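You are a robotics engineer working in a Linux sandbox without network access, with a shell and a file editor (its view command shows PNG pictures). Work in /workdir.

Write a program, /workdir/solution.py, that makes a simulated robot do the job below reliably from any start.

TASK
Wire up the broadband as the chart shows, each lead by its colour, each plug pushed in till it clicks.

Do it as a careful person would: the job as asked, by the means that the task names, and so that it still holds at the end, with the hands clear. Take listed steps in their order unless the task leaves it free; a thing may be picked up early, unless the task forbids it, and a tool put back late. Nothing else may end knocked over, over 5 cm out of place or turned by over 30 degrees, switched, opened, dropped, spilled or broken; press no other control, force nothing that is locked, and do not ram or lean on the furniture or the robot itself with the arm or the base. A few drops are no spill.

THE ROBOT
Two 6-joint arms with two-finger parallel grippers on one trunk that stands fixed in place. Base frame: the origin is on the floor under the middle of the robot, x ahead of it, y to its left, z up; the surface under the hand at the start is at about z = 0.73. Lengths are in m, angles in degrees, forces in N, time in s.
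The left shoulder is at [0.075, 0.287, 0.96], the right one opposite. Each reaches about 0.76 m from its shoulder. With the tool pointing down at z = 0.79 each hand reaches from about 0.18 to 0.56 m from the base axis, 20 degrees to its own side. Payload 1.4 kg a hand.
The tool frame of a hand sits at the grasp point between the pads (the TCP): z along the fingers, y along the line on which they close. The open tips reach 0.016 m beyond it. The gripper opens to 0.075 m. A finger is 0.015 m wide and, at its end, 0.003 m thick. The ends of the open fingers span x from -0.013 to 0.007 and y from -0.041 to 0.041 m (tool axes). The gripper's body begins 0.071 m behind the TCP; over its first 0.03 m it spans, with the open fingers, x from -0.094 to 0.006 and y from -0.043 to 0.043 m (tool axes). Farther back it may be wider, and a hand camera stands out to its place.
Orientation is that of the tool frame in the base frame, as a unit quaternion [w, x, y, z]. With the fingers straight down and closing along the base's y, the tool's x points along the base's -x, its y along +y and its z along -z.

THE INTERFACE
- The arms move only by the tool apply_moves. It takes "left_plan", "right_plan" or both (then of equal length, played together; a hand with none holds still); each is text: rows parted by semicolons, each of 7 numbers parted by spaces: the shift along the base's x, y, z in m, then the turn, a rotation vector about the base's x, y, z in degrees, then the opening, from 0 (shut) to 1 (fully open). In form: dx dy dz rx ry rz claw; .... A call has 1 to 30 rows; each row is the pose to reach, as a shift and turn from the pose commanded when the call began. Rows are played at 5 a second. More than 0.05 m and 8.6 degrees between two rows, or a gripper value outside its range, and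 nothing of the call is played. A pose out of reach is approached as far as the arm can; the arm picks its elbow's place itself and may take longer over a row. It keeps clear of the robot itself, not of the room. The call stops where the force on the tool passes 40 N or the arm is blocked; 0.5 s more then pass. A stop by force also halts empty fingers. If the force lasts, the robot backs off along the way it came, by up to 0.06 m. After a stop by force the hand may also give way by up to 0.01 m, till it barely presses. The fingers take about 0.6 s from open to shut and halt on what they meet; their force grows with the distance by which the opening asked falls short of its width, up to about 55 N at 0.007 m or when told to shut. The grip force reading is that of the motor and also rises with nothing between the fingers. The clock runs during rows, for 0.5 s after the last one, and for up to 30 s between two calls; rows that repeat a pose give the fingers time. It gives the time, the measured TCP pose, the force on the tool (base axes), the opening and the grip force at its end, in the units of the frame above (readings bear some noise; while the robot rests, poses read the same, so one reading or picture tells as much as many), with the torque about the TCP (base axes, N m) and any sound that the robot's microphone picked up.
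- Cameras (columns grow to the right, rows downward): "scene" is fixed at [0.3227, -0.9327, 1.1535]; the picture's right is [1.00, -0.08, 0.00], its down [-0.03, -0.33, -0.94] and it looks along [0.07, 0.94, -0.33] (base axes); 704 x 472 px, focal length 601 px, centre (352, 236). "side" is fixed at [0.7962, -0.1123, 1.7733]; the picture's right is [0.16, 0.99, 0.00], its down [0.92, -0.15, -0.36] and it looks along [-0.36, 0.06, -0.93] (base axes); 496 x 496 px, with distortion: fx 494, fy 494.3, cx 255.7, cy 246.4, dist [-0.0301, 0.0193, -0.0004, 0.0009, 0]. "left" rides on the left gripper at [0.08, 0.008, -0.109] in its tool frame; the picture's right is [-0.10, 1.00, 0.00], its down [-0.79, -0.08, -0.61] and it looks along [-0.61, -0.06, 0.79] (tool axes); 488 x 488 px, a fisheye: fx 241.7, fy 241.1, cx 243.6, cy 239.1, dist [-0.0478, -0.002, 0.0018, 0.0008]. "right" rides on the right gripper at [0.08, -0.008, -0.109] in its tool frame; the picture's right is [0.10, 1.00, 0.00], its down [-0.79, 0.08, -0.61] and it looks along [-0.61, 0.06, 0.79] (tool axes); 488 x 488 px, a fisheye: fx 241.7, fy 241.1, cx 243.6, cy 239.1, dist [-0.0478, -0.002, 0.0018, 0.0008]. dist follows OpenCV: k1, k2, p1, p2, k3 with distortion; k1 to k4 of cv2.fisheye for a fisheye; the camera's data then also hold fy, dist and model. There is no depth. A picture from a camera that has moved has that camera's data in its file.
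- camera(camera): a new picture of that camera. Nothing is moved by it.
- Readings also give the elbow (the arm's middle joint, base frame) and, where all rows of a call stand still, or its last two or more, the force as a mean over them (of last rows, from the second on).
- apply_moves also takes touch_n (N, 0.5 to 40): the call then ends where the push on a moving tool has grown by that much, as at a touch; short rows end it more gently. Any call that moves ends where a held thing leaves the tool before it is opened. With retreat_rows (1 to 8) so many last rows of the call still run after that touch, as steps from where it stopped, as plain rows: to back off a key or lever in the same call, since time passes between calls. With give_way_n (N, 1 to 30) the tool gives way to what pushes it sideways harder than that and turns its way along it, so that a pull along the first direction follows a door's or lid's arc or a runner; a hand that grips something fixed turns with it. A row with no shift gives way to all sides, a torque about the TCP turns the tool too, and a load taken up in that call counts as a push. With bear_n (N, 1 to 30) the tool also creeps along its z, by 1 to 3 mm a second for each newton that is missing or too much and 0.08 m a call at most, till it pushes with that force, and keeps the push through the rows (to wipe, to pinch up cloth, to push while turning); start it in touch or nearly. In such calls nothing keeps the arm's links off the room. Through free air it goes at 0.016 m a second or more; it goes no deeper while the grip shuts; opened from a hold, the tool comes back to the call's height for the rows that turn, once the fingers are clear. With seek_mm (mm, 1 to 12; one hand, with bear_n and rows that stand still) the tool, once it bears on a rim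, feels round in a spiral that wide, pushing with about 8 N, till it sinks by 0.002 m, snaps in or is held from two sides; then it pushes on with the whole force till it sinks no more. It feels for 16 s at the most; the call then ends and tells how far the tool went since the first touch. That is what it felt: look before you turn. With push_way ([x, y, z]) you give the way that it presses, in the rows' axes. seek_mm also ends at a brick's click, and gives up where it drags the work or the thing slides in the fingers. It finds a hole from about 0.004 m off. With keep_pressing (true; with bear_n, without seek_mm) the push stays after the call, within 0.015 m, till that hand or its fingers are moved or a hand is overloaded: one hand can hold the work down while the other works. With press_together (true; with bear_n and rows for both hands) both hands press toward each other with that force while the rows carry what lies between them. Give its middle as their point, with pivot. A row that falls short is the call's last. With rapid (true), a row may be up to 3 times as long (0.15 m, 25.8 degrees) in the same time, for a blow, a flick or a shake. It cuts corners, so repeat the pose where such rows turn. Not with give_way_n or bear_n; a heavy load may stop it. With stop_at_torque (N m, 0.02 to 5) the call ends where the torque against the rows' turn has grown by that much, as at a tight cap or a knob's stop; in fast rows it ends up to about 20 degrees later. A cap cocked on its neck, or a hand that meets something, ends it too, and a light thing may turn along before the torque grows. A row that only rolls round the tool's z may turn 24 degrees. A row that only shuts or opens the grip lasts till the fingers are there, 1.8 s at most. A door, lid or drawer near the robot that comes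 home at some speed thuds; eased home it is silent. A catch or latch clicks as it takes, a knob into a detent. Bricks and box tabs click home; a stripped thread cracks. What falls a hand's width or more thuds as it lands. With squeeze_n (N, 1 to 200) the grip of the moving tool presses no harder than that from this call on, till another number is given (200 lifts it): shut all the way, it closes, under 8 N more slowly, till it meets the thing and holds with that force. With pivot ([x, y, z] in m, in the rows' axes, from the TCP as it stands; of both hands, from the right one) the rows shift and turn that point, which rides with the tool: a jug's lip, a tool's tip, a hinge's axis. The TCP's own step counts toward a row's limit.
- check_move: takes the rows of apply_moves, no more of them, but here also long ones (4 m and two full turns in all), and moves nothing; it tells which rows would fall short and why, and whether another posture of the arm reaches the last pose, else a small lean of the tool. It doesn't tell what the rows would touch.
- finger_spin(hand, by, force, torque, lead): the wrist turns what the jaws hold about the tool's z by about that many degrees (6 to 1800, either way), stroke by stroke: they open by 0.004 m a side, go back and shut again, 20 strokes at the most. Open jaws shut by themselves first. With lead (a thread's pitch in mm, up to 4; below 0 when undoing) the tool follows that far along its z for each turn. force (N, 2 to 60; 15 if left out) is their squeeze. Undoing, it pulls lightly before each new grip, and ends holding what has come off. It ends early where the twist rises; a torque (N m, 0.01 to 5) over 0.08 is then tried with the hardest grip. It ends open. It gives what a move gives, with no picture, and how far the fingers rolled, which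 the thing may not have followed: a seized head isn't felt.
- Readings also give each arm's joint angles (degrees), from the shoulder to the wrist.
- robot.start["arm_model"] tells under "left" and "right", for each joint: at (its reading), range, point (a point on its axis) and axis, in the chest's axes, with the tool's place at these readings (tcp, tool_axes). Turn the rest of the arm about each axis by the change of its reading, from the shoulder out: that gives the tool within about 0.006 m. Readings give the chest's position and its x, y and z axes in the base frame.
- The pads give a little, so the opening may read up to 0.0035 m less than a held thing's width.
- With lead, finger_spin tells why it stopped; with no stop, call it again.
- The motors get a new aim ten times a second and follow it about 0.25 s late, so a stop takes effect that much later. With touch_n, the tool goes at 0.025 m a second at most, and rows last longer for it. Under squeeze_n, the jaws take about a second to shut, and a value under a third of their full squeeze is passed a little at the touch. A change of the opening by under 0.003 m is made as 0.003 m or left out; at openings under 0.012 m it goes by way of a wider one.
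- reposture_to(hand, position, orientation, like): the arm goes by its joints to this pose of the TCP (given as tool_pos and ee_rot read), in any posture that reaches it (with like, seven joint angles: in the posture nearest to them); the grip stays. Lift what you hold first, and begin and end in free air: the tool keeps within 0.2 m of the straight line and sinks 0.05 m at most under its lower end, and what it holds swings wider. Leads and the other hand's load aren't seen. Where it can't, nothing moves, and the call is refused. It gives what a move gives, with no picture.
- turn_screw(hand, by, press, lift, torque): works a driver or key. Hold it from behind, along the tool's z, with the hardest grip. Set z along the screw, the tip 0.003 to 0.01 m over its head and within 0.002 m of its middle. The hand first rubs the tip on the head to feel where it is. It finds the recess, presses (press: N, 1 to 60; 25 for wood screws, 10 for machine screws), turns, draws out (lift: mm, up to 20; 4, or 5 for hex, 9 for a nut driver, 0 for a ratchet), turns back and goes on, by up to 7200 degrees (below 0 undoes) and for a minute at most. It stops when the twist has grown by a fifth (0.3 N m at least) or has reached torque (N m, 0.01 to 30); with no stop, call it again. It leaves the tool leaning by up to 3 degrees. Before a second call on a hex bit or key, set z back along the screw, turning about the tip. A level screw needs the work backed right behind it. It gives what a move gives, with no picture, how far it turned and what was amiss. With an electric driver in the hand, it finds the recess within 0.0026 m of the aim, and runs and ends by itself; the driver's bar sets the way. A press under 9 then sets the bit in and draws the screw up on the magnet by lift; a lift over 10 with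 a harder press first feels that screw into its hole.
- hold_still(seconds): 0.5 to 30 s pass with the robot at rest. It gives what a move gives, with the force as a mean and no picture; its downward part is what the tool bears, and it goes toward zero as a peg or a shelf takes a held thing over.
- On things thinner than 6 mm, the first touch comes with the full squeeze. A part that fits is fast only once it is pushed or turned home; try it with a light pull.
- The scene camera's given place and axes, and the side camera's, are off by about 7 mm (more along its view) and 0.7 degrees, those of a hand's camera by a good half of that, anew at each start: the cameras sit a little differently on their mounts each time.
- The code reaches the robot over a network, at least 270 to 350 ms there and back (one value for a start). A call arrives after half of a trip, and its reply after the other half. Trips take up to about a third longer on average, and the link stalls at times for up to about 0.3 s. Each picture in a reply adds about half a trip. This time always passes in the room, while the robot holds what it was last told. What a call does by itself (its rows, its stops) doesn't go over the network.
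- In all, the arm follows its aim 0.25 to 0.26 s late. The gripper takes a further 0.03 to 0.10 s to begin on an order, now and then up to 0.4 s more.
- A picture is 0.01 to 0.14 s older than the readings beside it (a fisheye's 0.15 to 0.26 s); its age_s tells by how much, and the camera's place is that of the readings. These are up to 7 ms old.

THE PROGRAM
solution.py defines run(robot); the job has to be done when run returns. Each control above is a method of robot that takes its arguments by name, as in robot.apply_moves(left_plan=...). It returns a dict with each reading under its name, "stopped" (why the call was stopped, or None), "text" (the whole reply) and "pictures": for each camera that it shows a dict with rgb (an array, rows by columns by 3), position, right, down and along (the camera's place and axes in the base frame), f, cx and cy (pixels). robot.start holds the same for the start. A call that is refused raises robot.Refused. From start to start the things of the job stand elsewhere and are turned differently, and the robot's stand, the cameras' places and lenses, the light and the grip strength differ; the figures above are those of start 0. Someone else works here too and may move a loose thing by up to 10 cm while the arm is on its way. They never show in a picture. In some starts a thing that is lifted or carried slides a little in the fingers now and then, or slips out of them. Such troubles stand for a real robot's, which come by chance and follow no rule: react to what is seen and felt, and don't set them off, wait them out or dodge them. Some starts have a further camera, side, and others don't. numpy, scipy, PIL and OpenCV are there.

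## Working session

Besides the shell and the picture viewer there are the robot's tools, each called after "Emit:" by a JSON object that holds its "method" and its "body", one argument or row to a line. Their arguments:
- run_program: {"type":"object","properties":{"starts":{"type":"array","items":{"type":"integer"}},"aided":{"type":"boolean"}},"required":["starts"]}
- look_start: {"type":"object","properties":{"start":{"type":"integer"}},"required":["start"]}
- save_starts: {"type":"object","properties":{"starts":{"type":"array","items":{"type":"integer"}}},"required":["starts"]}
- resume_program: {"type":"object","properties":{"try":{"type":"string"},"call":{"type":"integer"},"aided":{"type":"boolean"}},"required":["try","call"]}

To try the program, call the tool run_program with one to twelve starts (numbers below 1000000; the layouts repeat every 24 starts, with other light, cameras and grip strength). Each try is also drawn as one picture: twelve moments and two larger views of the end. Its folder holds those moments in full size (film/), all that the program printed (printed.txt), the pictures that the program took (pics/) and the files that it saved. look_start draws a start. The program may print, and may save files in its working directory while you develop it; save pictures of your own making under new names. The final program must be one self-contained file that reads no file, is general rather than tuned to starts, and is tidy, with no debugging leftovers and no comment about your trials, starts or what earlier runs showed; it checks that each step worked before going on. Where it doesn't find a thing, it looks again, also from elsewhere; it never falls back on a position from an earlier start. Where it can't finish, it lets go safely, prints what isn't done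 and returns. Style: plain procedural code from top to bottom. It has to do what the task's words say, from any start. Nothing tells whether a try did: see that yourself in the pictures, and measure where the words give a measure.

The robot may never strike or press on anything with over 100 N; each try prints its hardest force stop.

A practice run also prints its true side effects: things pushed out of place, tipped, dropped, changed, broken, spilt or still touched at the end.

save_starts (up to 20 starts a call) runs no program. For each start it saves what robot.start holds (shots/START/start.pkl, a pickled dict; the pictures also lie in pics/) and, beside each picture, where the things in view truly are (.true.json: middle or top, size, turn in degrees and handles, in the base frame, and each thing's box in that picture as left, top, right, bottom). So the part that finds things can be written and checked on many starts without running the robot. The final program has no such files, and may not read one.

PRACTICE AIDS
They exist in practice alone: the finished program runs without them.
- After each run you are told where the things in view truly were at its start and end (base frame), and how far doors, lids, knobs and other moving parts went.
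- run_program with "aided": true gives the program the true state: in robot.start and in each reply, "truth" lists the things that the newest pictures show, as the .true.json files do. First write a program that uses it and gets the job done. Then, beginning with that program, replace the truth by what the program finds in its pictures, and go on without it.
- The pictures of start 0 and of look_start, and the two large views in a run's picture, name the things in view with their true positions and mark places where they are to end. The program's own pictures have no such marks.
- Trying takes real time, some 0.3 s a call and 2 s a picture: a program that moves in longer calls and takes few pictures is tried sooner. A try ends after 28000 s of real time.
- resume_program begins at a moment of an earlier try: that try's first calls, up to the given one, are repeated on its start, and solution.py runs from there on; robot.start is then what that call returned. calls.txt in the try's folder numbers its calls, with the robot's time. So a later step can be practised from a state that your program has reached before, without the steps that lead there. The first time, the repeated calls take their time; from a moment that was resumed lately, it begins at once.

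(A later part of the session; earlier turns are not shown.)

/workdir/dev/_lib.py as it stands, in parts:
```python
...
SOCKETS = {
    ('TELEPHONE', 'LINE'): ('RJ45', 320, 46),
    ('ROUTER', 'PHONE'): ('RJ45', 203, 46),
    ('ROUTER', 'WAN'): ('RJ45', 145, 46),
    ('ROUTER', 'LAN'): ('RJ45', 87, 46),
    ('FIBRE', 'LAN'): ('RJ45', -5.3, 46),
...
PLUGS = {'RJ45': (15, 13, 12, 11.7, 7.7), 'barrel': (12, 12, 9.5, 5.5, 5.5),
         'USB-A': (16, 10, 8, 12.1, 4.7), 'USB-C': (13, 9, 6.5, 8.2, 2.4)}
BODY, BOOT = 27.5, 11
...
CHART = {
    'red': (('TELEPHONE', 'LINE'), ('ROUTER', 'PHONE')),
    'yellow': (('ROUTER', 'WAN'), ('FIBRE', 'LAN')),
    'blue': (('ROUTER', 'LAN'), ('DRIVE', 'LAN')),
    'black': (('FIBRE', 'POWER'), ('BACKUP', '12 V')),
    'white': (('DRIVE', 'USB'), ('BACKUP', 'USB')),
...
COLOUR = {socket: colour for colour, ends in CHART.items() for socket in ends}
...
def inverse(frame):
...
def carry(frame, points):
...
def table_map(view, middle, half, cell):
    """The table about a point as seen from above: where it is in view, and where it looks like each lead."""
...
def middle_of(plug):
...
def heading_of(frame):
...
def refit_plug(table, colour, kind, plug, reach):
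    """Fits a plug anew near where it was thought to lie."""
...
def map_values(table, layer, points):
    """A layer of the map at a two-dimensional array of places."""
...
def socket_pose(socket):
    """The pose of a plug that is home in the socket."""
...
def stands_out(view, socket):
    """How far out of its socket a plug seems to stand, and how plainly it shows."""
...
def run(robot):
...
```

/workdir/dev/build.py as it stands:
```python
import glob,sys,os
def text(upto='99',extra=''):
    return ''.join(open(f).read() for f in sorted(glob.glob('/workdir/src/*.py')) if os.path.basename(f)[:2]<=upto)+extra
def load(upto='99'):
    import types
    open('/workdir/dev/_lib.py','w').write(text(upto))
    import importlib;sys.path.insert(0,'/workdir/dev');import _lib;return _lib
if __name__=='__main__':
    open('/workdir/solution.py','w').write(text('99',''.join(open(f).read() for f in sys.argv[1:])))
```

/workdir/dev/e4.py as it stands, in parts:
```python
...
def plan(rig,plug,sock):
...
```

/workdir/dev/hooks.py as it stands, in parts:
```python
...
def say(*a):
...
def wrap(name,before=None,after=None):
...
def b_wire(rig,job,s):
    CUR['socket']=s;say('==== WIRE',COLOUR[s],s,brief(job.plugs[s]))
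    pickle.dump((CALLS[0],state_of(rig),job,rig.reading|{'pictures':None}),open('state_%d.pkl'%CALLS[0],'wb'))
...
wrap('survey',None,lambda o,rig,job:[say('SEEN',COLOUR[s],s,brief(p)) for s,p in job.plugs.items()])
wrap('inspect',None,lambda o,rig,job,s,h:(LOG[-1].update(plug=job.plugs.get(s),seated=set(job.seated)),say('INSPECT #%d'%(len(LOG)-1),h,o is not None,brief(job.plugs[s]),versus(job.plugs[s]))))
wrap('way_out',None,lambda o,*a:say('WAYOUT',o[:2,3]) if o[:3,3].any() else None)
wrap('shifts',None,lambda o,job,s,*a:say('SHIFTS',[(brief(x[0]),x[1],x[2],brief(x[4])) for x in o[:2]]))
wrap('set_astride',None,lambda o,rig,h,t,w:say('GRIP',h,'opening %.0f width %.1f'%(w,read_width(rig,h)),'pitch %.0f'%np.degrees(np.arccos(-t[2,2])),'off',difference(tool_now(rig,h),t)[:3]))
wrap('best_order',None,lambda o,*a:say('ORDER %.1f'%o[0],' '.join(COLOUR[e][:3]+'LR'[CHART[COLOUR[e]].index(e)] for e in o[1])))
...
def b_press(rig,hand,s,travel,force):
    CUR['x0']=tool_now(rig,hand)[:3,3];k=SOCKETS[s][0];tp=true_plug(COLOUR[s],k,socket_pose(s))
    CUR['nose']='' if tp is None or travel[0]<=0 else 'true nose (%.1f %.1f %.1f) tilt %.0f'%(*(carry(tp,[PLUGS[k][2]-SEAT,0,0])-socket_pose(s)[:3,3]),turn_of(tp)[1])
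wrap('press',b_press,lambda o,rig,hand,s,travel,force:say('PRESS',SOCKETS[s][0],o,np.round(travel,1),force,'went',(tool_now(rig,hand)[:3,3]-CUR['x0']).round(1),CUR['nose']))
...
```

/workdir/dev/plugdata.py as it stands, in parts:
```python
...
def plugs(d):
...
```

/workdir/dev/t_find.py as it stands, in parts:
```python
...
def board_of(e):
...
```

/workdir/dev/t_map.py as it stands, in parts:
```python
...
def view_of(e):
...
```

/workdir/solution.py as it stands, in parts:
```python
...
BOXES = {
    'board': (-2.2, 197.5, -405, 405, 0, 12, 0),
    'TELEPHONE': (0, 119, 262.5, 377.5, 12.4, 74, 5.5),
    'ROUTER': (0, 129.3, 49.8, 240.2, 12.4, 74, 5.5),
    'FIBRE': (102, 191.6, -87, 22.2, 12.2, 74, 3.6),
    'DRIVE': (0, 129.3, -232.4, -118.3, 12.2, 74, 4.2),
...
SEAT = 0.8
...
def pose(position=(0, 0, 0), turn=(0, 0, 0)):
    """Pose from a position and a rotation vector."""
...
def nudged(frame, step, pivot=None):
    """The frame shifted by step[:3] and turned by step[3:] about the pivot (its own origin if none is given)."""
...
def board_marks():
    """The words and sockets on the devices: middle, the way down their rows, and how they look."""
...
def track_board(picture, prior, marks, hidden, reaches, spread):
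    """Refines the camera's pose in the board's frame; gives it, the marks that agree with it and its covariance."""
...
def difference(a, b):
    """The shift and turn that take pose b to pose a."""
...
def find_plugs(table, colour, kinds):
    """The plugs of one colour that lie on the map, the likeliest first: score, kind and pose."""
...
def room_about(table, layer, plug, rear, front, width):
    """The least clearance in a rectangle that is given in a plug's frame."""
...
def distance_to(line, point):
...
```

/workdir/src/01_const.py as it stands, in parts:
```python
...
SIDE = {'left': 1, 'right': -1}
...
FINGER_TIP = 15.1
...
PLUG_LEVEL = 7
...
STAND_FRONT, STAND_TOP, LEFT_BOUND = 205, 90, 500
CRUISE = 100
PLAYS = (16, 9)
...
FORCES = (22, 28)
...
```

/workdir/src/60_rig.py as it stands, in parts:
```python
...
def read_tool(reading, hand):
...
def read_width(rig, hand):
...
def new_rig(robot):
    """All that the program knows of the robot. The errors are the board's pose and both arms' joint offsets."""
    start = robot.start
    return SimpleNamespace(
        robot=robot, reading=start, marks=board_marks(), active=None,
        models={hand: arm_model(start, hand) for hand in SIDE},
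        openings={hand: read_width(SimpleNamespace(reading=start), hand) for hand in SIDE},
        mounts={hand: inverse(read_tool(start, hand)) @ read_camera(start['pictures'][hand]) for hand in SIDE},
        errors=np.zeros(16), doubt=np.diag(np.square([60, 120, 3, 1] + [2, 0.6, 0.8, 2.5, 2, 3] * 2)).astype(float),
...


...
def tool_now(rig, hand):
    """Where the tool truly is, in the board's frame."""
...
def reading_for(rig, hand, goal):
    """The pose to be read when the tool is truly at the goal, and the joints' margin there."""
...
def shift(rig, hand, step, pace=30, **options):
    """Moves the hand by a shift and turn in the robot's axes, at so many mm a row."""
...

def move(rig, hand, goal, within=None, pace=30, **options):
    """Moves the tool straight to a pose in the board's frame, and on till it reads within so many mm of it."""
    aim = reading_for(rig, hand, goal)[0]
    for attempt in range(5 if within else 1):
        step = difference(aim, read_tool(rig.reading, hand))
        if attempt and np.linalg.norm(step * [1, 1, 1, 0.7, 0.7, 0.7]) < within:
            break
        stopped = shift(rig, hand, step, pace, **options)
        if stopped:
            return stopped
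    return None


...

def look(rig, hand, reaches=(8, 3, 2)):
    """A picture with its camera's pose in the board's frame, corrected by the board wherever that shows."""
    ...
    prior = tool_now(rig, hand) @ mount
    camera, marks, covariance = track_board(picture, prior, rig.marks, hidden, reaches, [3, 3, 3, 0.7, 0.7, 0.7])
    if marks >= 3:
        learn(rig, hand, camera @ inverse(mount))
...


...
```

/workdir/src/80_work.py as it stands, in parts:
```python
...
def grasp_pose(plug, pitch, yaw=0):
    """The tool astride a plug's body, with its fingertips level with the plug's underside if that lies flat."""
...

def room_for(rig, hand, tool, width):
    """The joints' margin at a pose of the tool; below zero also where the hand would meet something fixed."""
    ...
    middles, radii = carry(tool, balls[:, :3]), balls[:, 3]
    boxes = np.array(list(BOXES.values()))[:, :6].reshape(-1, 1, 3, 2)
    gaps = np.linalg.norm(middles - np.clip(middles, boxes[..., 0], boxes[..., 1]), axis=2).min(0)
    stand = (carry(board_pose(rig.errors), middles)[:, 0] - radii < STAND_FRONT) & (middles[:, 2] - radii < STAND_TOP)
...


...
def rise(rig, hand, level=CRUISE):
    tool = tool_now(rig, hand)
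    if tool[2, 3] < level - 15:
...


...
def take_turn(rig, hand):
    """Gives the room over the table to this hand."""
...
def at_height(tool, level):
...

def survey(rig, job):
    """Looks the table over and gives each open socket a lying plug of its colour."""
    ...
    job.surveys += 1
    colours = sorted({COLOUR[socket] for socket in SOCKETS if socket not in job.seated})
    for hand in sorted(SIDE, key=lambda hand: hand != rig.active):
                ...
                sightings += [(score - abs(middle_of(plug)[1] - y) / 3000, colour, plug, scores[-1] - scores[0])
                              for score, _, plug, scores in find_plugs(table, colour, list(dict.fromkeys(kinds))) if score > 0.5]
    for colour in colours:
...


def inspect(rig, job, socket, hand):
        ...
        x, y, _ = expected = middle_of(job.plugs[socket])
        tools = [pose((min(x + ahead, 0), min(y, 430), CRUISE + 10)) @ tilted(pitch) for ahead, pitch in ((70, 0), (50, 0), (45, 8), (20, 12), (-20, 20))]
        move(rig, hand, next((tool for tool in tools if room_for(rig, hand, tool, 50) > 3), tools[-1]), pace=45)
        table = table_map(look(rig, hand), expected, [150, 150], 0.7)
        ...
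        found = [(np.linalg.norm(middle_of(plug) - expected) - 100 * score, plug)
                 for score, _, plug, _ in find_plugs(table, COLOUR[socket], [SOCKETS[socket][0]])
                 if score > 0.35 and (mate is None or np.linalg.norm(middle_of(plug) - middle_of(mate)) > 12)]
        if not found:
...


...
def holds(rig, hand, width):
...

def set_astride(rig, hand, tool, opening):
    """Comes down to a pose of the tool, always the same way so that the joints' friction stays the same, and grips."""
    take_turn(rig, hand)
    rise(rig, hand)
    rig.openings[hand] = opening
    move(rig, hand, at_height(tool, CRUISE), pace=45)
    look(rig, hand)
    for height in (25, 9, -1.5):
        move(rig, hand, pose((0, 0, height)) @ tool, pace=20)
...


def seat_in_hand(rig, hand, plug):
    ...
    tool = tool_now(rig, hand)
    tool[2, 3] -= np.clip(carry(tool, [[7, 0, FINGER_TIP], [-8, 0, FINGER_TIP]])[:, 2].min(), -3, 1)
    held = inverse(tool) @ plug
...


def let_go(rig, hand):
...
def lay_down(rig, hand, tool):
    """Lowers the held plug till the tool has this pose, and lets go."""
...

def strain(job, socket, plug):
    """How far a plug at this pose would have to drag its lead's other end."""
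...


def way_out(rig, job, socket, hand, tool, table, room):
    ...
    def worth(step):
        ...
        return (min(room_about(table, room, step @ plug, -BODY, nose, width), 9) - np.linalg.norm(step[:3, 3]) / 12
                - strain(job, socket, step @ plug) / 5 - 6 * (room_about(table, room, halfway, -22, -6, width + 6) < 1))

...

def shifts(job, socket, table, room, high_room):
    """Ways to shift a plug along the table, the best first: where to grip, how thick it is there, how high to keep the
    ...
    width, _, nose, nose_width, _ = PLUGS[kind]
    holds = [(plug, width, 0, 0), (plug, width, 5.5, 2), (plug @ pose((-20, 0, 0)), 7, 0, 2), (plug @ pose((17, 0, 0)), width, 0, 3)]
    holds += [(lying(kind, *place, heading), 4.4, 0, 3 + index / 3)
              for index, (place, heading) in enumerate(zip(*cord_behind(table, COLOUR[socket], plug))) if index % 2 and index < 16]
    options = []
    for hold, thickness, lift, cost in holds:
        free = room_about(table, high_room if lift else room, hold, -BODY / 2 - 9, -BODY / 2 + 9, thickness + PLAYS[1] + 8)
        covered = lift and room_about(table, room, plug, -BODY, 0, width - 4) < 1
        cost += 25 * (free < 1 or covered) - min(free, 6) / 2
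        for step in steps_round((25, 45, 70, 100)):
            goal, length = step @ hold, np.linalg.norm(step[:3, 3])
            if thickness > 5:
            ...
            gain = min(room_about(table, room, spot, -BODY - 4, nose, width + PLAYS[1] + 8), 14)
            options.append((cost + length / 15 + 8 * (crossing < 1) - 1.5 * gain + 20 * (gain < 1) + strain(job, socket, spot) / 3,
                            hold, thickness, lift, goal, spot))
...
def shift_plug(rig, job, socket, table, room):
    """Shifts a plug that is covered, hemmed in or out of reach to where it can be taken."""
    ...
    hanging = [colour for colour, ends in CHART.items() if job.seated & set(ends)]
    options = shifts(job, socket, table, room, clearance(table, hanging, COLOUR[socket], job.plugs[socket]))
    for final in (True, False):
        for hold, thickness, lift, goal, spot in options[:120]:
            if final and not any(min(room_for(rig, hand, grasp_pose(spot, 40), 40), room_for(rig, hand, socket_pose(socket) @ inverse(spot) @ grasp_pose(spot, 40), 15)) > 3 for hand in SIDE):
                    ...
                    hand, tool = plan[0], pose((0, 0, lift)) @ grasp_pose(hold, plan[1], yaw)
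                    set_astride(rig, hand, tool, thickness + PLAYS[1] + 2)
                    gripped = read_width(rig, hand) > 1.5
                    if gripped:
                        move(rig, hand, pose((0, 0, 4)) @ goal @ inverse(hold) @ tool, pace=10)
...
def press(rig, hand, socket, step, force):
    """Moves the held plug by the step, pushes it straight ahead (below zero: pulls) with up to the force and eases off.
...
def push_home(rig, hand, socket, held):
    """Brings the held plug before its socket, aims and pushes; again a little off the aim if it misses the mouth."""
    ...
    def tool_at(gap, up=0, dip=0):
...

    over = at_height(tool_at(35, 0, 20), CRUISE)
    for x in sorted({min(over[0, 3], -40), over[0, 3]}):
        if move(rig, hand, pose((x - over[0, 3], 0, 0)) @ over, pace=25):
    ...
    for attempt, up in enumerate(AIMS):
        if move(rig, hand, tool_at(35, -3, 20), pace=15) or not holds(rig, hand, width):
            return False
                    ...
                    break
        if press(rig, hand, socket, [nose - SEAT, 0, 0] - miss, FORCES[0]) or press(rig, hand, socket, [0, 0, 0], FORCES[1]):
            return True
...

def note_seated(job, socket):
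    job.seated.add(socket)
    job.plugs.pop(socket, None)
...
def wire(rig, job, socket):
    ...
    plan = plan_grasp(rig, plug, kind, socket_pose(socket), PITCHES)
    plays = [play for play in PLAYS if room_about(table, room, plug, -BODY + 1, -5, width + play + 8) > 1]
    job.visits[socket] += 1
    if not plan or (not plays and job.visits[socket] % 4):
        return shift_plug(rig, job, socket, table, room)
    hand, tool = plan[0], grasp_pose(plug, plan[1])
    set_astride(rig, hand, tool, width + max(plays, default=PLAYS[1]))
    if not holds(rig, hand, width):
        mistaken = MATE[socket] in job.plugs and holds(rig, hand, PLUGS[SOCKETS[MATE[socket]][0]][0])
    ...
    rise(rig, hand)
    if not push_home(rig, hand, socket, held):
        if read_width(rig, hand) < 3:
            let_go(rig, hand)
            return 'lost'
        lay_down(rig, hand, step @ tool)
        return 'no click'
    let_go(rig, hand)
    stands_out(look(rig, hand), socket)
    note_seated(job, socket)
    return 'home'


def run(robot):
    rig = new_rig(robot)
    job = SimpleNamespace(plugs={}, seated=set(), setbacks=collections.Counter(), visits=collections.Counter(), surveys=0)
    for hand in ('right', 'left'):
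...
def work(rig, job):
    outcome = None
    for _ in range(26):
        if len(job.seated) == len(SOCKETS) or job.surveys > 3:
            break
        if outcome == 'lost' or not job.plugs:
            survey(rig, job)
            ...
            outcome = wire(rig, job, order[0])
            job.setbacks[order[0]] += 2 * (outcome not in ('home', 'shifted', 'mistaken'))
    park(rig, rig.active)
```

```bash
cd /workdir/dev && cat > t_hov.py <<'E'
from t_find import *
def one(run):
    cv2.setNumThreads(1)
    L=pickle.load(open(run+'/log.pkl','rb'));R=[];S=[]
    for i,e in enumerate(L):
        if e['tag']=='set_astride' and L[i-1].get('plug') is not None and L[i-1]['tag']=='inspect':
            tool=e['T']@inverse(e['M']);pitch=np.degrees(np.arccos(-tool[2,2]))
            if pitch<29: continue
            s=e['socket'];c=COLOUR[s];k=SOCKETS[s][0];plug=L[i-1]['plug'];B=board_of(e)
            T=table_map(view_of(e),middle_of(plug),[80,80],0.7);sc,f=refit_plug(T,c,k,plug,22)
            ms=[carry(inverse(B),np.array(t['centre'])*1000) for t in e['truth'] if t['name']==c+' plug']
            m=min(ms,key=lambda m:np.linalg.norm(m-middle_of(plug)));o=[(PLUGS[k][2]-BODY-BOOT)/2,0,0]
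            seen=map_values(T,T['seen'],carry(plug,[[[x,y,0] for x in(-35,-20,0) for y in(-6,6)]])).mean()
            R.append((run[14:],i,c,e['n'],sc,seen,(carry(inverse(plug),m)-o)[:2],(carry(inverse(f),m)-o)[:2],heading_of(f)-heading_of(plug)))
        if e['tag']=='wire':
            v=view_of(e);B=board_of(e);ms=[carry(inverse(B),np.array(t['centre'])*1000) for t in e['truth'] if t['name'].endswith('plug')]
            for s in SOCKETS:
                dy=SOCKETS[s][1]-SOCKETS[e['socket']][1]
                if abs(dy)<60 and s[0]==e['socket'][0]:
                    d=min(np.linalg.norm(m-middle_of(socket_pose(s))) for m in ms)
                    S.append((COLOUR[s],dy!=0,d<8,*stands_out(v,s)))
    return R,S
if __name__=='__main__':
    O=Pool(2).map(one,sorted(glob.glob('/workdir/runs/017_*')));R=sum([o[0] for o in O],[]);S=sum([o[1] for o in O],[])
    for r in R:
        if r[4]<0.6 or np.linalg.norm(r[6]-r[7])>2.5: print(*r[:4],'%.2f seen %.1f'%r[4:6],r[6].round(1),r[7].round(1),round(r[8]))
    print(len(R),np.median([r[6] for r in R],0),np.median([r[7] for r in R],0),np.percentile(np.abs([r[6] for r in R]),80,axis=0),np.percentile(np.abs([r[7] for r in R]),80,axis=0))
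    for c in CHART:
        for nb in(False,True):
            for there in(True,False):
                a=[(round(float(s[3]),1),round(float(s[4]),1)) for s in S if s[:3]==(c,nb,there)]
                if a: print(c,'neighbour' if nb else 'own','there' if there else 'empty',a)
E
python t_hov.py
```

```text
017_start10 20 white 12 0.96 seen 1.0 [16.1 -0.8] [-1.5  0.2] 1
017_start10 55 red 5 0.88 seen 1.0 [-0.7  1.3] [1.7 0.4] 1
017_start10 72 white 9 0.75 seen 1.0 [0.4 3.5] [-3.6  2.6] 2
017_start10 110 white 1 0.92 seen 1.0 [1.8 1.9] [-1.2  1.7] -1
017_start10 112 white 0 0.92 seen 1.0 [1.9 1.8] [-0.7  1.9] -2
017_start10 118 white 0 0.91 seen 1.0 [1.4 1. ] [-1.3  1.5] -2
017_start13 91 red 7 0.87 seen 1.0 [ 14.2 -14.2] [ 0.8 -0.2] 1
017_start2 32 white 7 0.93 seen 1.0 [ 0.7 -1. ] [-3.7 -0.7] -1
017_start2 74 red 2 0.87 seen 1.0 [0.2 0.3] [2.2 2. ] 1
017_start2 104 black 15 0.25 seen 1.0 [3.3 1.2] [ 7.9 -2.9] 4
49 [0.2537 0.3344] [0.4877 0.2596] [1.4444 1.356 ] [1.8471 1.7147]
red own there [(0.5, 6.7), (0.5, 6.1), (0.8, 6.2), (1.7, 6.2), (0.5, 7.0), (1.0, 6.3), (0.0, 6.2), (1.0, 6.0)]
red neighbour there [(1.2, 5.1), (0.2, 5.3)]
red neighbour empty [(5.0, 2.0), (2.8, 1.9)]
yellow own there [(2.0, 7.0), (1.2, 7.8), (1.0, 6.9), (2.2, 8.5), (0.0, 8.4), (-0.8, 7.3), (0.2, 7.7), (0.0, 6.8)]
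yellow neighbour there [(0.8, 7.0), (0.8, 7.2), (1.2, 6.7), (1.5, 5.6), (-0.5, 6.0), (0.2, 6.9)]
yellow neighbour empty [(5.5, 2.7), (5.2, 2.9), (4.8, 3.1), (4.0, 2.9), (4.8, 2.5)]
blue own there [(2.2, 6.2), (0.5, 5.1), (1.0, 5.8), (0.0, 6.1), (0.0, 6.1), (0.5, 6.9), (-0.2, 5.6), (0.2, 6.8)]
blue neighbour there [(0.0, 6.4), (0.5, 6.1), (0.2, 6.2)]
blue neighbour empty [(6.0, 1.8), (5.0, 1.3), (2.2, 1.2), (3.5, 2.4)]
black own there [(-0.8, 5.1), (-1.2, 4.2), (-1.0, 5.8), (-0.5, 5.8), (-0.2, 5.3), (0.8, 5.2), (0.0, 5.2)]
black neighbour there [(-0.2, 4.7), (-0.5, 4.9), (-0.2, 5.7), (-0.8, 4.8)]
black neighbour empty [(3.8, 0.8), (6.2, 2.5), (4.2, 2.5), (3.0, 2.0)]
white own there [(0.2, 4.1), (-0.2, 6.2), (0.8, 2.5), (-1.5, 6.8), (0.0, 4.5), (-0.8, 6.6), (-0.2, 3.4)]
white neighbour there [(0.2, 6.3), (0.0, 7.2), (0.0, 6.0)]
white neighbour empty [(9.0, 3.4), (4.5, 1.7), (9.0, 3.6), (3.5, 2.5), (7.3, 3.2)]
```

```bash
cd /workdir && python - <<'E'
def sub(p,*pairs):
    s=open(p).read()
    for a,b in pairs:
        assert s.count(a)==1,(p,a,s.count(a))
        s=s.replace(a,b)
    open(p,'w').write(s)
sub('src/01_const.py',("AIMS = ","TIP_REST = 1.3\nLEAST_FIT = {'red': 0.35, 'yellow': 0.35, 'blue': 0.41, 'black': 0.5, 'white': 0.57}\nAIMS = "))
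sub('src/60_rig.py',
("robot=robot, reading=start, marks=board_marks(), active=None,","robot=robot, reading=start, marks=board_marks(), active=None, seated=set(),"),
("""def move(rig, hand, goal, within=None, pace=30, **options):
    \"\"\"Moves the tool straight to a pose in the board's frame, and on till it reads within so many mm of it.\"\"\"
    aim = reading_for(rig, hand, goal)[0]
    for attempt in range(5 if within else 1):
        step = difference(aim, read_tool(rig.reading, hand))
        if attempt and np.linalg.norm(step * [1, 1, 1, 0.7, 0.7, 0.7]) < within:
            break
        stopped = shift(rig, hand, step, pace, **options)
        if stopped:
            return stopped
    return None
""","""def move(rig, hand, goal, pace=30):
    \"\"\"Moves the tool straight to a pose in the board's frame.\"\"\"
    return shift(rig, hand, difference(reading_for(rig, hand, goal)[0], read_tool(rig.reading, hand)), pace)
"""),
("def look(rig, hand, reaches=(8, 3, 2)):","def look(rig, hand):"),
("""    camera, marks, covariance = track_board(picture, prior, rig.marks, hidden, reaches, [3, 3, 3, 0.7, 0.7, 0.7])
""","""    camera, marks, covariance = track_board(picture, prior, rig.marks, hidden, (8, 3, 2), [3, 3, 3, 0.7, 0.7, 0.7])
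    for bend in (-3.5, 3.5, 0) * (marks < 6):
        guess = nudged(tool_now(rig, hand), np.zeros(6)) @ pose((0, 0, -190), (0, bend, 0)) @ pose((0, 0, 190)) @ mount
        other = track_board(picture, guess, rig.marks, hidden, (12, 6, 3, 2), [10, 10, 10, 3, 3, 3])
        if other[1] >= max(marks + 3, 6):
            camera, marks, covariance = other
""".replace("nudged(tool_now(rig, hand), np.zeros(6))","tool_now(rig, hand)")))
s=open('src/80_work.py').read().replace('job.seated','rig.seated');open('src/80_work.py','w').write(s)
sub('src/80_work.py',
("def room_for(rig, hand, tool, width):","def room_for(rig, hand, tool, width, own=None):"),
("""    boxes = np.array(list(BOXES.values()))[:, :6].reshape(-1, 1, 3, 2)
""","""    plugs = [np.repeat(socket_pose(socket)[:3, 3], 2) + [-BODY - BOOT, 0, -9, 9, -9, 9] for socket in rig.seated - {own}]
    boxes = np.array([box[:6] for box in BOXES.values()] + plugs).reshape(-1, 1, 3, 2)
"""),
("""def survey(rig, job):""","""def loose_plugs(rig, table, colour, kinds):
    \"\"\"The fits of one colour that are good enough and can't be a plug that is home or the table's edge.\"\"\"
    eye, lines = table['eye'], []
    for socket in rig.seated:
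        ends = carry(socket_pose(socket), [[0, 0, 0], [-BODY - BOOT, 0, 0]]) - eye
        lines += [eye[:2] + ends[:, :2] * (PLUG_LEVEL - eye[2]) / ends[:, 2:]] * (COLOUR[socket] == colour)
    return [fit for fit in find_plugs(table, colour, kinds) if fit[0] > LEAST_FIT[colour] and middle_of(fit[2])[1] < LEFT_BOUND
            and all(distance_to(line, middle_of(fit[2])[:2]) > 14 for line in lines)]


def survey(rig, job):"""),
("in find_plugs(table, colour, list(dict.fromkeys(kinds))) if score > 0.5]","in loose_plugs(rig, table, colour, list(dict.fromkeys(kinds)))]"),
("for ahead, pitch in ((70, 0), (50, 0), (45, 8), (20, 12), (-20, 20))]","for ahead, pitch in ((70, 0), (50, 0), (45, 8), (20, 12), (0, 18), (-20, 24))]"),
("room_for(rig, hand, tool, 50) > 3), tools[-1])","room_for(rig, hand, tool, 50) > 13), tools[-1])"),
("""in find_plugs(table, COLOUR[socket], [SOCKETS[socket][0]])
                 if score > 0.35 and (mate is None or np.linalg.norm(middle_of(plug) - middle_of(mate)) > 12)]""",
"""in loose_plugs(rig, table, COLOUR[socket], [SOCKETS[socket][0]])
                 if mate is None or np.linalg.norm(middle_of(plug) - middle_of(mate)) > 12]"""),
('''def set_astride(rig, hand, tool, opening):
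    """Comes down to a pose of the tool, always the same way so that the joints' friction stays the same, and grips."""
    take_turn(rig, hand)
    rise(rig, hand)
    rig.openings[hand] = opening
    move(rig, hand, at_height(tool, CRUISE), pace=45)
    look(rig, hand)
    for height''','''def hover(rig, hand, tool, opening):
    """Goes over a pose of the tool and looks."""
    take_turn(rig, hand)
    rise(rig, hand)
    rig.openings[hand] = opening
    move(rig, hand, at_height(tool, CRUISE), pace=45)
    return look(rig, hand)


def set_astride(rig, hand, tool):
    """Comes down to a pose of the tool, always the same way so that the joints' friction stays the same, and grips."""
    for height'''),
("[-8, 0, FINGER_TIP]])[:, 2].min(), -3, 1)","[-8, 0, FINGER_TIP]])[:, 2].min() - TIP_REST, -3, 1)"),
("def strain(job, socket, plug):","def strain(rig, job, socket, plug):"),
("strain(job, socket, step @ plug)","strain(rig, job, socket, step @ plug)"),
("strain(job, socket, spot)","strain(rig, job, socket, spot)"),
("def shifts(job, socket,","def shifts(rig, job, socket,"),
("options = shifts(job, socket,","options = shifts(rig, job, socket,"),
("""    holds = [(plug, width, 0, 0), (plug, width, 5.5, 2), (plug @ pose((-20, 0, 0)), 7, 0, 2), (plug @ pose((17, 0, 0)), width, 0, 3)]
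    holds += [""","""    grips = [(plug, width, 0, 0), (plug, width, 5.5, 2), (plug @ pose((-24, 0, 0)), 7, 0, 2), (plug @ pose((17, 0, 0)), width, 0, 3)]
    grips += ["""),
(" if index % 2 and index < 16]"," if index % 2]"),
("lift, cost in holds:","lift, cost in grips:"),
("        cost += 25 * (free < 1 or covered) - min(free, 6) / 2\n","""        cost += 25 * (free < 1 or covered) - min(free, 6) / 2
        cost += sum(15 for place in job.misses if np.linalg.norm(middle_of(hold) - place) < 12)
"""),
("""                    set_astride(rig, hand, tool, thickness + PLAYS[1] + 2)
                    gripped = read_width(rig, hand) > 1.5
""","""                    hover(rig, hand, tool, thickness + PLAYS[1] + 2)
                    set_astride(rig, hand, tool)
                    gripped = read_width(rig, hand) > 0.8
                    job.misses += [middle_of(hold)] * (not gripped)
"""),
("in options[:120]:","in options[:300]:"),
("""    over = at_height(tool_at(35, 0, 20), CRUISE)
""","""    far = next((gap for gap in (35, 50, 65, 80) if room_for(rig, hand, at_height(tool_at(gap, 0, 20), CRUISE), width) > 0), 95)
    over = at_height(tool_at(far, 0, 20), CRUISE)
"""),
("tool_at(35, -3, 20), pace=15)","tool_at(far, -3, 20), pace=15)"),
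("""        if press(rig, hand, socket, [nose - SEAT, 0, 0] - miss""","""        if miss[0] < -12 or np.linalg.norm(miss[1:]) > 5:
            continue
        if press(rig, hand, socket, [nose - SEAT, 0, 0] - miss"""),
("""def note_seated(job, socket):
    rig.seated.add(socket)""",'''def is_home(rig, job, socket):
    """Looks at a socket from where its plug was pushed in. If the plug isn't plainly home, feels for it and presses it."""
    hand, tool = job.pushed[socket]
    width = PLUGS[SOCKETS[socket][0]][0]
    for force in (*FORCES, None):
        out, plainness = stands_out(hover(rig, hand, pose((-15, 0, 0)) @ tool, width + PLAYS[0]), socket)
        if out < 3 and plainness > 2.3 or not force:
            return out < 4.5
        set_astride(rig, hand, pose((-out * (plainness > 3.7), 0, 1.5)) @ tool)
        there = holds(rig, hand, width)
        clicked = there and press(rig, hand, socket, [out * (plainness > 3.7), 0, 0], force)
        let_go(rig, hand)
        if clicked or not there:
            return clicked


def note_seated(rig, job, socket):
    rig.seated.add(socket)'''),
("""    plays = [play for play in PLAYS if room_about(table, room, plug, -BODY + 1, -5, width + play + 8) > 1]
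""","""    plays = [extra for extra in PLAYS if room_about(table, room, plug, -BODY + 1, -5, width + extra + 8) > 1]
"""),
("""        return shift_plug(rig, job, socket, table, room)
    hand, tool = plan[0], grasp_pose(plug, plan[1])
    set_astride(rig, hand, tool, width + max(plays, default=PLAYS[1]))
""","""        outcome = shift_plug(rig, job, socket, table, room)
        if not plan or outcome != 'out of reach':
            return outcome
    hand, pitch = plan
    view = hover(rig, hand, grasp_pose(plug, pitch), width + max(plays, default=PLAYS[1]))
    score, fresh = refit_plug(table_map(view, middle_of(plug), [80, 80], 0.7), COLOUR[socket], kind, plug, 22)
    if score < LEAST_FIT[COLOUR[socket]] - 0.1 and job.visits[socket] % 2:
        return 'moved'
    offset = (middle_of(fresh) - middle_of(plug)) * (score > 0.55)
    plug = job.plugs[socket] = fresh if np.linalg.norm(offset) > 5 else pose(offset / 2) @ plug
    tool = grasp_pose(plug, pitch)
    set_astride(rig, hand, tool)
"""),
("""    if not push_home(rig, hand, socket, held):
        if read_width(rig, hand) < 3:
            let_go(rig, hand)
            return 'lost'
        lay_down(rig, hand, step @ tool)
        return 'no click'
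    let_go(rig, hand)
    stands_out(look(rig, hand), socket)
    note_seated(job, socket)
    return 'home'
""","""    clicked = push_home(rig, hand, socket, held)
    if not clicked and read_width(rig, hand) > 3:
        lay_down(rig, hand, step @ tool)
        return 'no click'
    job.pushed[socket] = hand, socket_pose(socket) @ inverse(held)
    let_go(rig, hand)
    if not is_home(rig, job, socket):
        return 'lost'
    note_seated(rig, job, socket)
    return 'home'
"""),
("plugs={}, seated=set(), setbacks","plugs={}, pushed={}, misses=[], setbacks"),
("""    for _ in range(26):
        if len(rig.seated) == len(SOCKETS) or job.surveys > 3:
            break
""","""    for _ in range(32):
        if len(rig.seated) == len(SOCKETS):
            for socket in sorted(SOCKETS, key=lambda socket: SIDE[rig.active] * np.array([-SIDE[job.pushed[socket][0]], -SOCKETS[socket][1]]) @ [1000, 1]):
                if not is_home(rig, job, socket):
                    rig.seated.remove(socket)
        if len(rig.seated) == len(SOCKETS) or job.surveys > 5:
            break
"""),
("('home', 'shifted', 'mistaken')","('home', 'shifted', 'mistaken', 'moved')"))
sub('dev/hooks.py',
("seated=set(job.seated)","seated=set(rig.seated)"),
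("lambda o,job,s,*a:say('SHIFTS'","lambda o,rig,job,s,*a:say('SHIFTS'"),
("lambda o,rig,h,t,w:say('GRIP',h,'opening %.0f width %.1f'%(w,read_width(rig,h))","lambda o,rig,h,t:say('GRIP',h,'width %.1f'%read_width(rig,h)"),
("wrap('way_out'","wrap('is_home',lambda rig,job,s:CUR.update(socket=s),lambda o,rig,job,s:o or say('NOT HOME',s))\nwrap('way_out'"))
E
cat > dev/rep.sh <<'E'
#!/bin/bash
# short report of a run: rep.sh 018
for d in /workdir/runs/$1_*; do echo "== $(basename $d) $(tail -1 $d/log.txt)"
python3 - $d/log.txt <<'P'
import sys,re
line='';out=[]
for l in open(sys.argv[1]):
    if '==== WIRE' in l: m=re.match(r"\[(\d+) .*WIRE (\w+) \('(\w+)'",l);line='@%s %s/%s'%(m[1],m[2][:3],m[3][:3]);bad=False
    elif 'INSPECT' in l:
        m=re.search(r'#(\d+) (\w)\w+ (\w+) (\[.*?\] \S+)( true-est nose \[(.*?)\] pitch/yaw \[(.*?)\])?',l);line+=' #%s%s %s'%(m[1],m[2],re.sub(r'[. ]+',' ',m[4]))
        if m[6] and max(abs(float(x)) for x in m[6].split())>3.4: line+=' ERR[%s]'%m[6];bad=True
    elif 'GRIP' in l: m=re.search(r'width (\S+) pitch (\d+) off \[(.*)\]',l);o=[float(x) for x in m[3].split()];line+=' g%s/p%s'%(m[1],m[2])+(' off%s'%o if max(map(abs,o))>3.6 else '')
    elif 'SHIFTS' in l: line+=' S'
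    elif 'WAYOUT' in l: line+=' W'
    elif 'HELD' in l:
        m=re.search(r'#(\d+) score (\S+) fit \((.*?)\) true \(?(.*?)\)?$',l);f=[float(x) for x in m[3].split()]
        t=[float(x) for x in m[4].split()] if m[4]!='None' else f
        if abs(t[1])>2 or abs(t[2])>4 or abs(t[0])>3.5 or abs(f[1]-t[1])>2.2: line+=' HELD#%s s%s fit%s true%s'%(m[1],m[2],f,t);bad=True
    elif 'PRESS' in l:
        ok=' True ' in l;line+=' P+' if ok else ' P-%s'%re.sub(r'\s+',' ',l.split('False')[1].strip()).replace('true nose','n');bad|=not ok
    elif 'stopped in' in l: line+=' STOP(%s)'%l.split()[3];bad=True
    elif 'HOME?' in l:
        m=re.search(r'#(\d+) .*?\[(.*?)\]',l);o=[float(x) for x in m[2].split()]
        if o[0]>=2.5 or o[1]<3: print('   ',l.strip()[:110])
    elif 'RESULT' in l:
        r=l.strip().split(') ')[-1]
        if r!='home' or bad: print(line,'->',r)
        else: out.append(line.split()[1])
    elif 'SEEN' in l and 'survey' not in line: line='survey';print(l.split(']')[0]+'] survey')
    elif 'NOT HOME' in l or 'Traceback' in l or 'Error' in l or 'Refused' in l: print(l.strip())
print('plain:',len(out))
P
done
E
chmod +x dev/rep.sh; python dev/build.py dev/hooks.py && python -m pyflakes solution.py 2>/dev/null | head; python -c "import solution"; rm -f log.txt; dev/rep.sh 017 | head -12
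```

```text
== 017_start10 [487 869s] END
[32 48s] survey
@32 yel/FIB #12l [-65 -35 ] 23 g14.1/p39 HELD#14 s5.8 fit[-0.0, -1.0, 1.0] true[-0.1, -3.1, 1.0] P+ -> home
@57 whi/DRI #19r [-178 -177 ] 2 ERR[16.07 -0.41 -0.5 ] g11.5/p36 HELD#21 s6.0 fit[3.0, 5.6, 1.0] true[18.8, 1.0, -1.0] STOP(press) P-[22.6 0.6 10.1] 22 went [20.7 2.1 -9.6] n (-0.8 -1.8 -13.6) tilt -1 STOP(press) P-[0 0 0] 28 went [ 0. -0.9 1.9] P-[-8.4 0. 0. ] -16 went [-3.4 -0.5 -0.4] HELD#25 s0.9 fit[-0.0, 0.2, -0.0] true[-8.2, 36.6, -84.0] P-[ 9.6 -1.1 0.2] 22 went [ 7.9 -0.4 1.2] n (-11.2 1.2 36.6) tilt -84 STOP(press) P-[0 0 0] 28 went [-0.4 -1.3 -1.9] P-[-8.4 0. 0. ] -16 went [-3. -1.4 -2.1] -> no click
@129 blu/ROU #36l [-104 254 ] -17 g14.1/p36 P-[14.7 -0.7 0.7] 22 went [12.3 -1.6 0.8] n (-4.1 2.0 0.3) tilt -3 STOP(press) P+ -> home
@154 red/ROU #43l [-71 301 ] 49 S g14.1/p14 -> shifted
@165 red/ROU #45l [-58 283 ] 37 S g14.1/p14 -> shifted
@222 bla/BAC #61r [-224 -298 ] -19 S g11.2/p14 -> shifted
@258 whi/DRI #71r [-141 -129 ] 89 ERR[-10.93 -15.02  11.7 ] g8.3/p36 -> not gripped
@270 bla/FIB #74r [-188 -290 ] -59 S g10.9/p14 -> shifted
@309 whi/DRI #83r [-146 -105 ] 124 ERR[-11.74 -17.01  11.32] S g8.0/p14 -> shifted
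@346 blu/DRI #93l [-71 93 ] -3 S g13.8/p14 off[10.28, -3.76, 5.94] -> shifted
```

Emit:
{"method": "run_program", "body": {
  "starts": [2,10,19,0,3,5],
  "aided": true
}}

```text
start 2: the program ran to its end; ended at 621 s after 368 calls; force stops 2, the hardest at 40 N; side effects: none; picture: runs/018_start2/film.png
truly, at the start (base frame, m): yellow lead middle [0.321, -0.099, 0.734]; yellow plug middle [0.416, -0.008, 0.736], turned -65.0 degrees; yellow plug middle [0.455, -0.095, 0.737], turned -73.0 degrees; blue lead middle [0.379, 0.059, 0.732]; blue plug middle [0.49, 0.084, 0.736], turned -84.0 degrees; blue plug middle [0.501, -0.011, 0.736], turned -84.0 degrees; black lead middle [0.367, -0.389, 0.732]; black plug middle [0.493, -0.355, 0.736], turned -96.0 degrees; black plug middle [0.483, -0.45, 0.736], turned -96.0 degrees; red lead middle [0.281, 0.242, 0.732]; red plug middle [0.397, 0.306, 0.736], turned -82.0 degrees; red plug middle [0.409, 0.211, 0.736], turned -82.0 degrees; white lead middle [0.342, -0.142, 0.732]; white plug middle [0.466, -0.183, 0.735], turned -129.0 degrees; white plug middle [0.402, -0.256, 0.734], turned -125.0 degrees; thumb nut middle [0.33, -0.65, 0.741], turned -90.0 degrees
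truly, at the end (base frame, m): yellow lead middle [0.488, -0.035, 0.752]; yellow plug middle [0.547, 0.065, 0.776], turned -89.0 degrees; yellow plug middle [0.649, -0.085, 0.776], turned -90.0 degrees; blue lead middle [0.445, -0.09, 0.754]; blue plug middle [0.547, 0.006, 0.776], turned -88.0 degrees; blue plug middle [0.547, -0.227, 0.776], turned -91.0 degrees; black lead middle [0.497, -0.237, 0.753]; black plug middle [0.648, -0.139, 0.776], turned -90.0 degrees; black plug middle [0.546, -0.372, 0.776], turned -90.0 degrees; red lead middle [0.428, 0.178, 0.753]; red plug middle [0.547, 0.24, 0.776], turned -90.0 degrees; red plug middle [0.547, 0.123, 0.776], turned -89.0 degrees; white lead middle [0.447, -0.349, 0.753]; white plug middle [0.545, -0.428, 0.776], turned -90.0 degrees; white plug middle [0.544, -0.283, 0.775], turned -89.0 degrees; thumb nut middle [0.33, -0.65, 0.741], turned -90.0 degrees

start 10: the program ran to its end; ended at 1060 s after 489 calls; force stops 2, the hardest at 40 N; side effects: none; picture: runs/018_start10/film.png
truly, at the start (base frame, m): yellow lead middle [0.362, 0.042, 0.732]; yellow plug middle [0.459, 0.124, 0.736], turned -66.0 degrees; yellow plug middle [0.498, 0.036, 0.736], turned -66.0 degrees; blue lead middle [0.335, 0.304, 0.733]; blue plug middle [0.458, 0.323, 0.737], turned -107.0 degrees; blue plug middle [0.45, 0.229, 0.736], turned -104.0 degrees; black lead middle [0.221, -0.156, 0.727]; black plug middle [0.34, -0.121, 0.737], turned -103.0 degrees; black plug middle [0.34, -0.219, 0.736], turned -98.0 degrees; red lead middle [0.354, 0.397, 0.733]; red plug middle [0.467, 0.465, 0.736], turned -79.0 degrees; red plug middle [0.483, 0.372, 0.736], turned -82.0 degrees; white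 lead middle [0.286, -0.061, 0.733]; white plug middle [0.414, -0.009, 0.735], turned -84.0 degrees; white plug middle [0.397, -0.107, 0.734], turned -87.0 degrees; thumb nut middle [0.33, -0.5, 0.741], turned -90.0 degrees
truly, at the end (base frame, m): yellow lead middle [0.488, 0.099, 0.745]; yellow plug middle [0.536, 0.222, 0.749], turned -52.0 degrees; yellow plug middle [0.649, 0.065, 0.776], turned -90.0 degrees; blue lead middle [0.441, 0.042, 0.746]; blue plug middle [0.547, 0.157, 0.775], turned -88.0 degrees; blue plug middle [0.547, -0.077, 0.776], turned -91.0 degrees; black lead middle [0.495, -0.098, 0.758]; black plug middle [0.647, 0.011, 0.777], turned -89.0 degrees; black plug middle [0.546, -0.222, 0.776], turned -90.0 degrees; red lead middle [0.455, 0.192, 0.743]; red plug middle [0.547, 0.274, 0.775], turned -92.0 degrees; red plug middle [0.539, 0.244, 0.736], turned -22.0 degrees; white lead middle [0.45, -0.192, 0.755]; white plug middle [0.545, -0.278, 0.776], turned -91.0 degrees; white plug middle [0.544, -0.133, 0.776], turned -90.0 degrees; thumb nut middle [0.33, -0.5, 0.741], turned -90.0 degrees
  return _methods._mean(a, axis=axis, dtype=dtype,
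  ret = um.true_divide(

start 19: the program ran to its end; ended at 604 s after 376 calls; force stops 1, the hardest at 40 N; side effects: none; picture: runs/018_start19/film.png
truly, at the start (base frame, m): yellow lead middle [0.313, -0.08, 0.732]; yellow plug middle [0.44, -0.046, 0.736], turned -96.0 degrees; yellow plug middle [0.43, -0.141, 0.736], turned -96.0 degrees; blue lead middle [0.216, -0.059, 0.732]; blue plug middle [0.316, 0.026, 0.736], turned -71.0 degrees; blue plug middle [0.348, -0.064, 0.736], turned -71.0 degrees; black lead middle [0.31, -0.46, 0.732]; black plug middle [0.421, -0.391, 0.736], turned -80.0 degrees; black plug middle [0.438, -0.485, 0.736], turned -80.0 degrees; red lead middle [0.287, 0.132, 0.732]; red plug middle [0.4, 0.201, 0.736], turned -80.0 degrees; red plug middle [0.416, 0.106, 0.736], turned -80.0 degrees; white lead middle [0.339, -0.225, 0.732]; white plug middle [0.463, -0.185, 0.735], turned -93.0 degrees; white plug middle [0.456, -0.28, 0.734], turned -93.0 degrees
truly, at the end (base frame, m): yellow lead middle [0.439, -0.035, 0.752]; yellow plug middle [0.497, 0.065, 0.776], turned -90.0 degrees; yellow plug middle [0.599, -0.085, 0.776], turned -90.0 degrees; blue lead middle [0.388, -0.109, 0.752]; blue plug middle [0.497, 0.007, 0.776], turned -89.0 degrees; blue plug middle [0.497, -0.227, 0.776], turned -90.0 degrees; black lead middle [0.446, -0.238, 0.755]; black plug middle [0.598, -0.139, 0.776], turned -90.0 degrees; black plug middle [0.496, -0.372, 0.776], turned -91.0 degrees; red lead middle [0.378, 0.178, 0.753]; red plug middle [0.497, 0.24, 0.776], turned -90.0 degrees; red plug middle [0.497, 0.123, 0.776], turned -89.0 degrees; white lead middle [0.404, -0.334, 0.755]; white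 plug middle [0.495, -0.428, 0.776], turned -90.0 degrees; white plug middle [0.493, -0.284, 0.775], turned -88.0 degrees; thumb nut middle [0.35, -0.65, 0.741], turned -90.0 degrees

start 0: the program ran to its end; ended at 748 s after 462 calls; force stops 4, the hardest at 40 N; side effects: none; picture: runs/018_start0/film.png
truly, at the start (base frame, m): yellow lead middle [0.348, 0.034, 0.732]; yellow plug middle [0.487, 0.033, 0.736], turned -121.0 degrees; yellow plug middle [0.437, -0.049, 0.736], turned -122.0 degrees; blue lead middle [0.292, 0.138, 0.733]; blue plug middle [0.419, 0.171, 0.736], turned -97.0 degrees; blue plug middle [0.408, 0.076, 0.736], turned -97.0 degrees; black lead middle [0.261, -0.361, 0.732]; black plug middle [0.37, -0.289, 0.736], turned -78.0 degrees; black plug middle [0.389, -0.383, 0.736], turned -78.0 degrees; red lead middle [0.383, 0.193, 0.732]; red plug middle [0.503, 0.249, 0.736], turned -86.0 degrees; red plug middle [0.509, 0.153, 0.736], turned -86.0 degrees; white lead middle [0.333, -0.245, 0.732]; white plug middle [0.434, -0.168, 0.735], turned -70.0 degrees; white plug middle [0.465, -0.259, 0.734], turned -70.0 degrees
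truly, at the end (base frame, m): yellow lead middle [0.509, -0.015, 0.755]; yellow plug middle [0.547, 0.116, 0.776], turned -91.0 degrees; yellow plug middle [0.649, -0.034, 0.776], turned -91.0 degrees; blue lead middle [0.453, -0.063, 0.752]; blue plug middle [0.547, 0.057, 0.777], turned -90.0 degrees; blue plug middle [0.548, -0.177, 0.776], turned -90.0 degrees; black lead middle [0.497, -0.187, 0.752]; black plug middle [0.648, -0.089, 0.776], turned -90.0 degrees; black plug middle [0.546, -0.322, 0.776], turned -90.0 degrees; red lead middle [0.476, 0.156, 0.758]; red plug middle [0.547, 0.289, 0.776], turned -88.0 degrees; red plug middle [0.547, 0.173, 0.776], turned -90.0 degrees; white lead middle [0.446, -0.307, 0.755]; white plug middle [0.545, -0.378, 0.776], turned -90.0 degrees; white plug middle [0.544, -0.233, 0.776], turned -90.0 degrees; thumb nut middle [0.33, -0.6, 0.741], turned -90.0 degrees

start 3: the program ran to its end; ended at 670 s after 433 calls; force stops 1, the hardest at 40 N; side effects: none; picture: runs/018_start3/film.png
truly, at the start (base frame, m): yellow lead middle [0.317, -0.009, 0.732]; yellow plug middle [0.449, -0.02, 0.736], turned -116.0 degrees; yellow plug middle [0.407, -0.106, 0.736], turned -116.0 degrees; blue lead middle [0.307, 0.147, 0.732]; blue plug middle [0.43, 0.194, 0.736], turned -90.0 degrees; blue plug middle [0.43, 0.098, 0.736], turned -90.0 degrees; black lead middle [0.29, -0.252, 0.732]; black plug middle [0.404, -0.188, 0.736], turned -82.0 degrees; black plug middle [0.416, -0.283, 0.736], turned -82.0 degrees; red lead middle [0.376, 0.365, 0.732]; red plug middle [0.501, 0.41, 0.736], turned -91.0 degrees; red plug middle [0.498, 0.314, 0.736], turned -92.0 degrees; white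 lead middle [0.372, -0.153, 0.733]; white plug middle [0.508, -0.147, 0.735], turned -117.0 degrees; white plug middle [0.464, -0.233, 0.734], turned -117.0 degrees; thumb nut middle [0.33, -0.6, 0.741], turned -90.0 degrees
truly, at the end (base frame, m): yellow lead middle [0.51, 0.012, 0.767]; yellow plug middle [0.547, 0.115, 0.776], turned -90.0 degrees; yellow plug middle [0.649, -0.035, 0.776], turned -90.0 degrees; blue lead middle [0.439, -0.065, 0.751]; blue plug middle [0.547, 0.057, 0.776], turned -89.0 degrees; blue plug middle [0.547, -0.177, 0.776], turned -90.0 degrees; black lead middle [0.495, -0.198, 0.757]; black plug middle [0.648, -0.089, 0.776], turned -90.0 degrees; black plug middle [0.546, -0.322, 0.776], turned -90.0 degrees; red lead middle [0.428, 0.229, 0.752]; red plug middle [0.547, 0.29, 0.776], turned -90.0 degrees; red plug middle [0.547, 0.173, 0.776], turned -90.0 degrees; white lead middle [0.451, -0.294, 0.756]; white plug middle [0.546, -0.378, 0.776], turned -90.0 degrees; white plug middle [0.544, -0.234, 0.776], turned -88.0 degrees; thumb nut middle [0.33, -0.6, 0.741], turned -90.0 degrees

start 5: the program ran to its end; ended at 540 s after 330 calls; force stops 2, the hardest at 40 N; side effects: none; picture: runs/018_start5/film.png
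truly, at the start (base frame, m): yellow lead middle [0.304, 0.006, 0.734]; yellow plug middle [0.419, 0.01, 0.736], turned -114.0 degrees; yellow plug middle [0.422, -0.076, 0.736], turned -108.0 degrees; blue lead middle [0.303, 0.021, 0.733]; blue plug middle [0.419, 0.074, 0.736], turned -89.0 degrees; blue plug middle [0.431, -0.013, 0.736], turned -86.0 degrees; black lead middle [0.251, -0.278, 0.733]; black plug middle [0.371, -0.278, 0.737], turned -115.0 degrees; black plug middle [0.355, -0.368, 0.736], turned -118.0 degrees; red lead middle [0.349, 0.266, 0.732]; red plug middle [0.478, 0.237, 0.736], turned -124.0 degrees; red plug middle [0.424, 0.157, 0.736], turned -124.0 degrees; white lead middle [0.308, -0.201, 0.732]; white plug middle [0.413, -0.122, 0.735], turned -73.0 degrees; white plug middle [0.435, -0.215, 0.734], turned -77.0 degrees
truly, at the end (base frame, m): yellow lead middle [0.489, 0.012, 0.752]; yellow plug middle [0.547, 0.115, 0.776], turned -90.0 degrees; yellow plug middle [0.649, -0.035, 0.776], turned -90.0 degrees; blue lead middle [0.438, -0.06, 0.752]; blue plug middle [0.547, 0.057, 0.776], turned -89.0 degrees; blue plug middle [0.546, -0.177, 0.776], turned -90.0 degrees; black lead middle [0.497, -0.188, 0.752]; black plug middle [0.648, -0.089, 0.776], turned -90.0 degrees; black plug middle [0.546, -0.322, 0.776], turned -90.0 degrees; red lead middle [0.428, 0.228, 0.752]; red plug middle [0.547, 0.29, 0.776], turned -90.0 degrees; red plug middle [0.547, 0.173, 0.776], turned -90.0 degrees; white lead middle [0.447, -0.306, 0.755]; white plug middle [0.545, -0.378, 0.776], turned -90.0 degrees; white plug middle [0.544, -0.233, 0.776], turned -89.0 degrees; thumb nut middle [0.33, -0.6, 0.741], turned -90.0 degrees
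```

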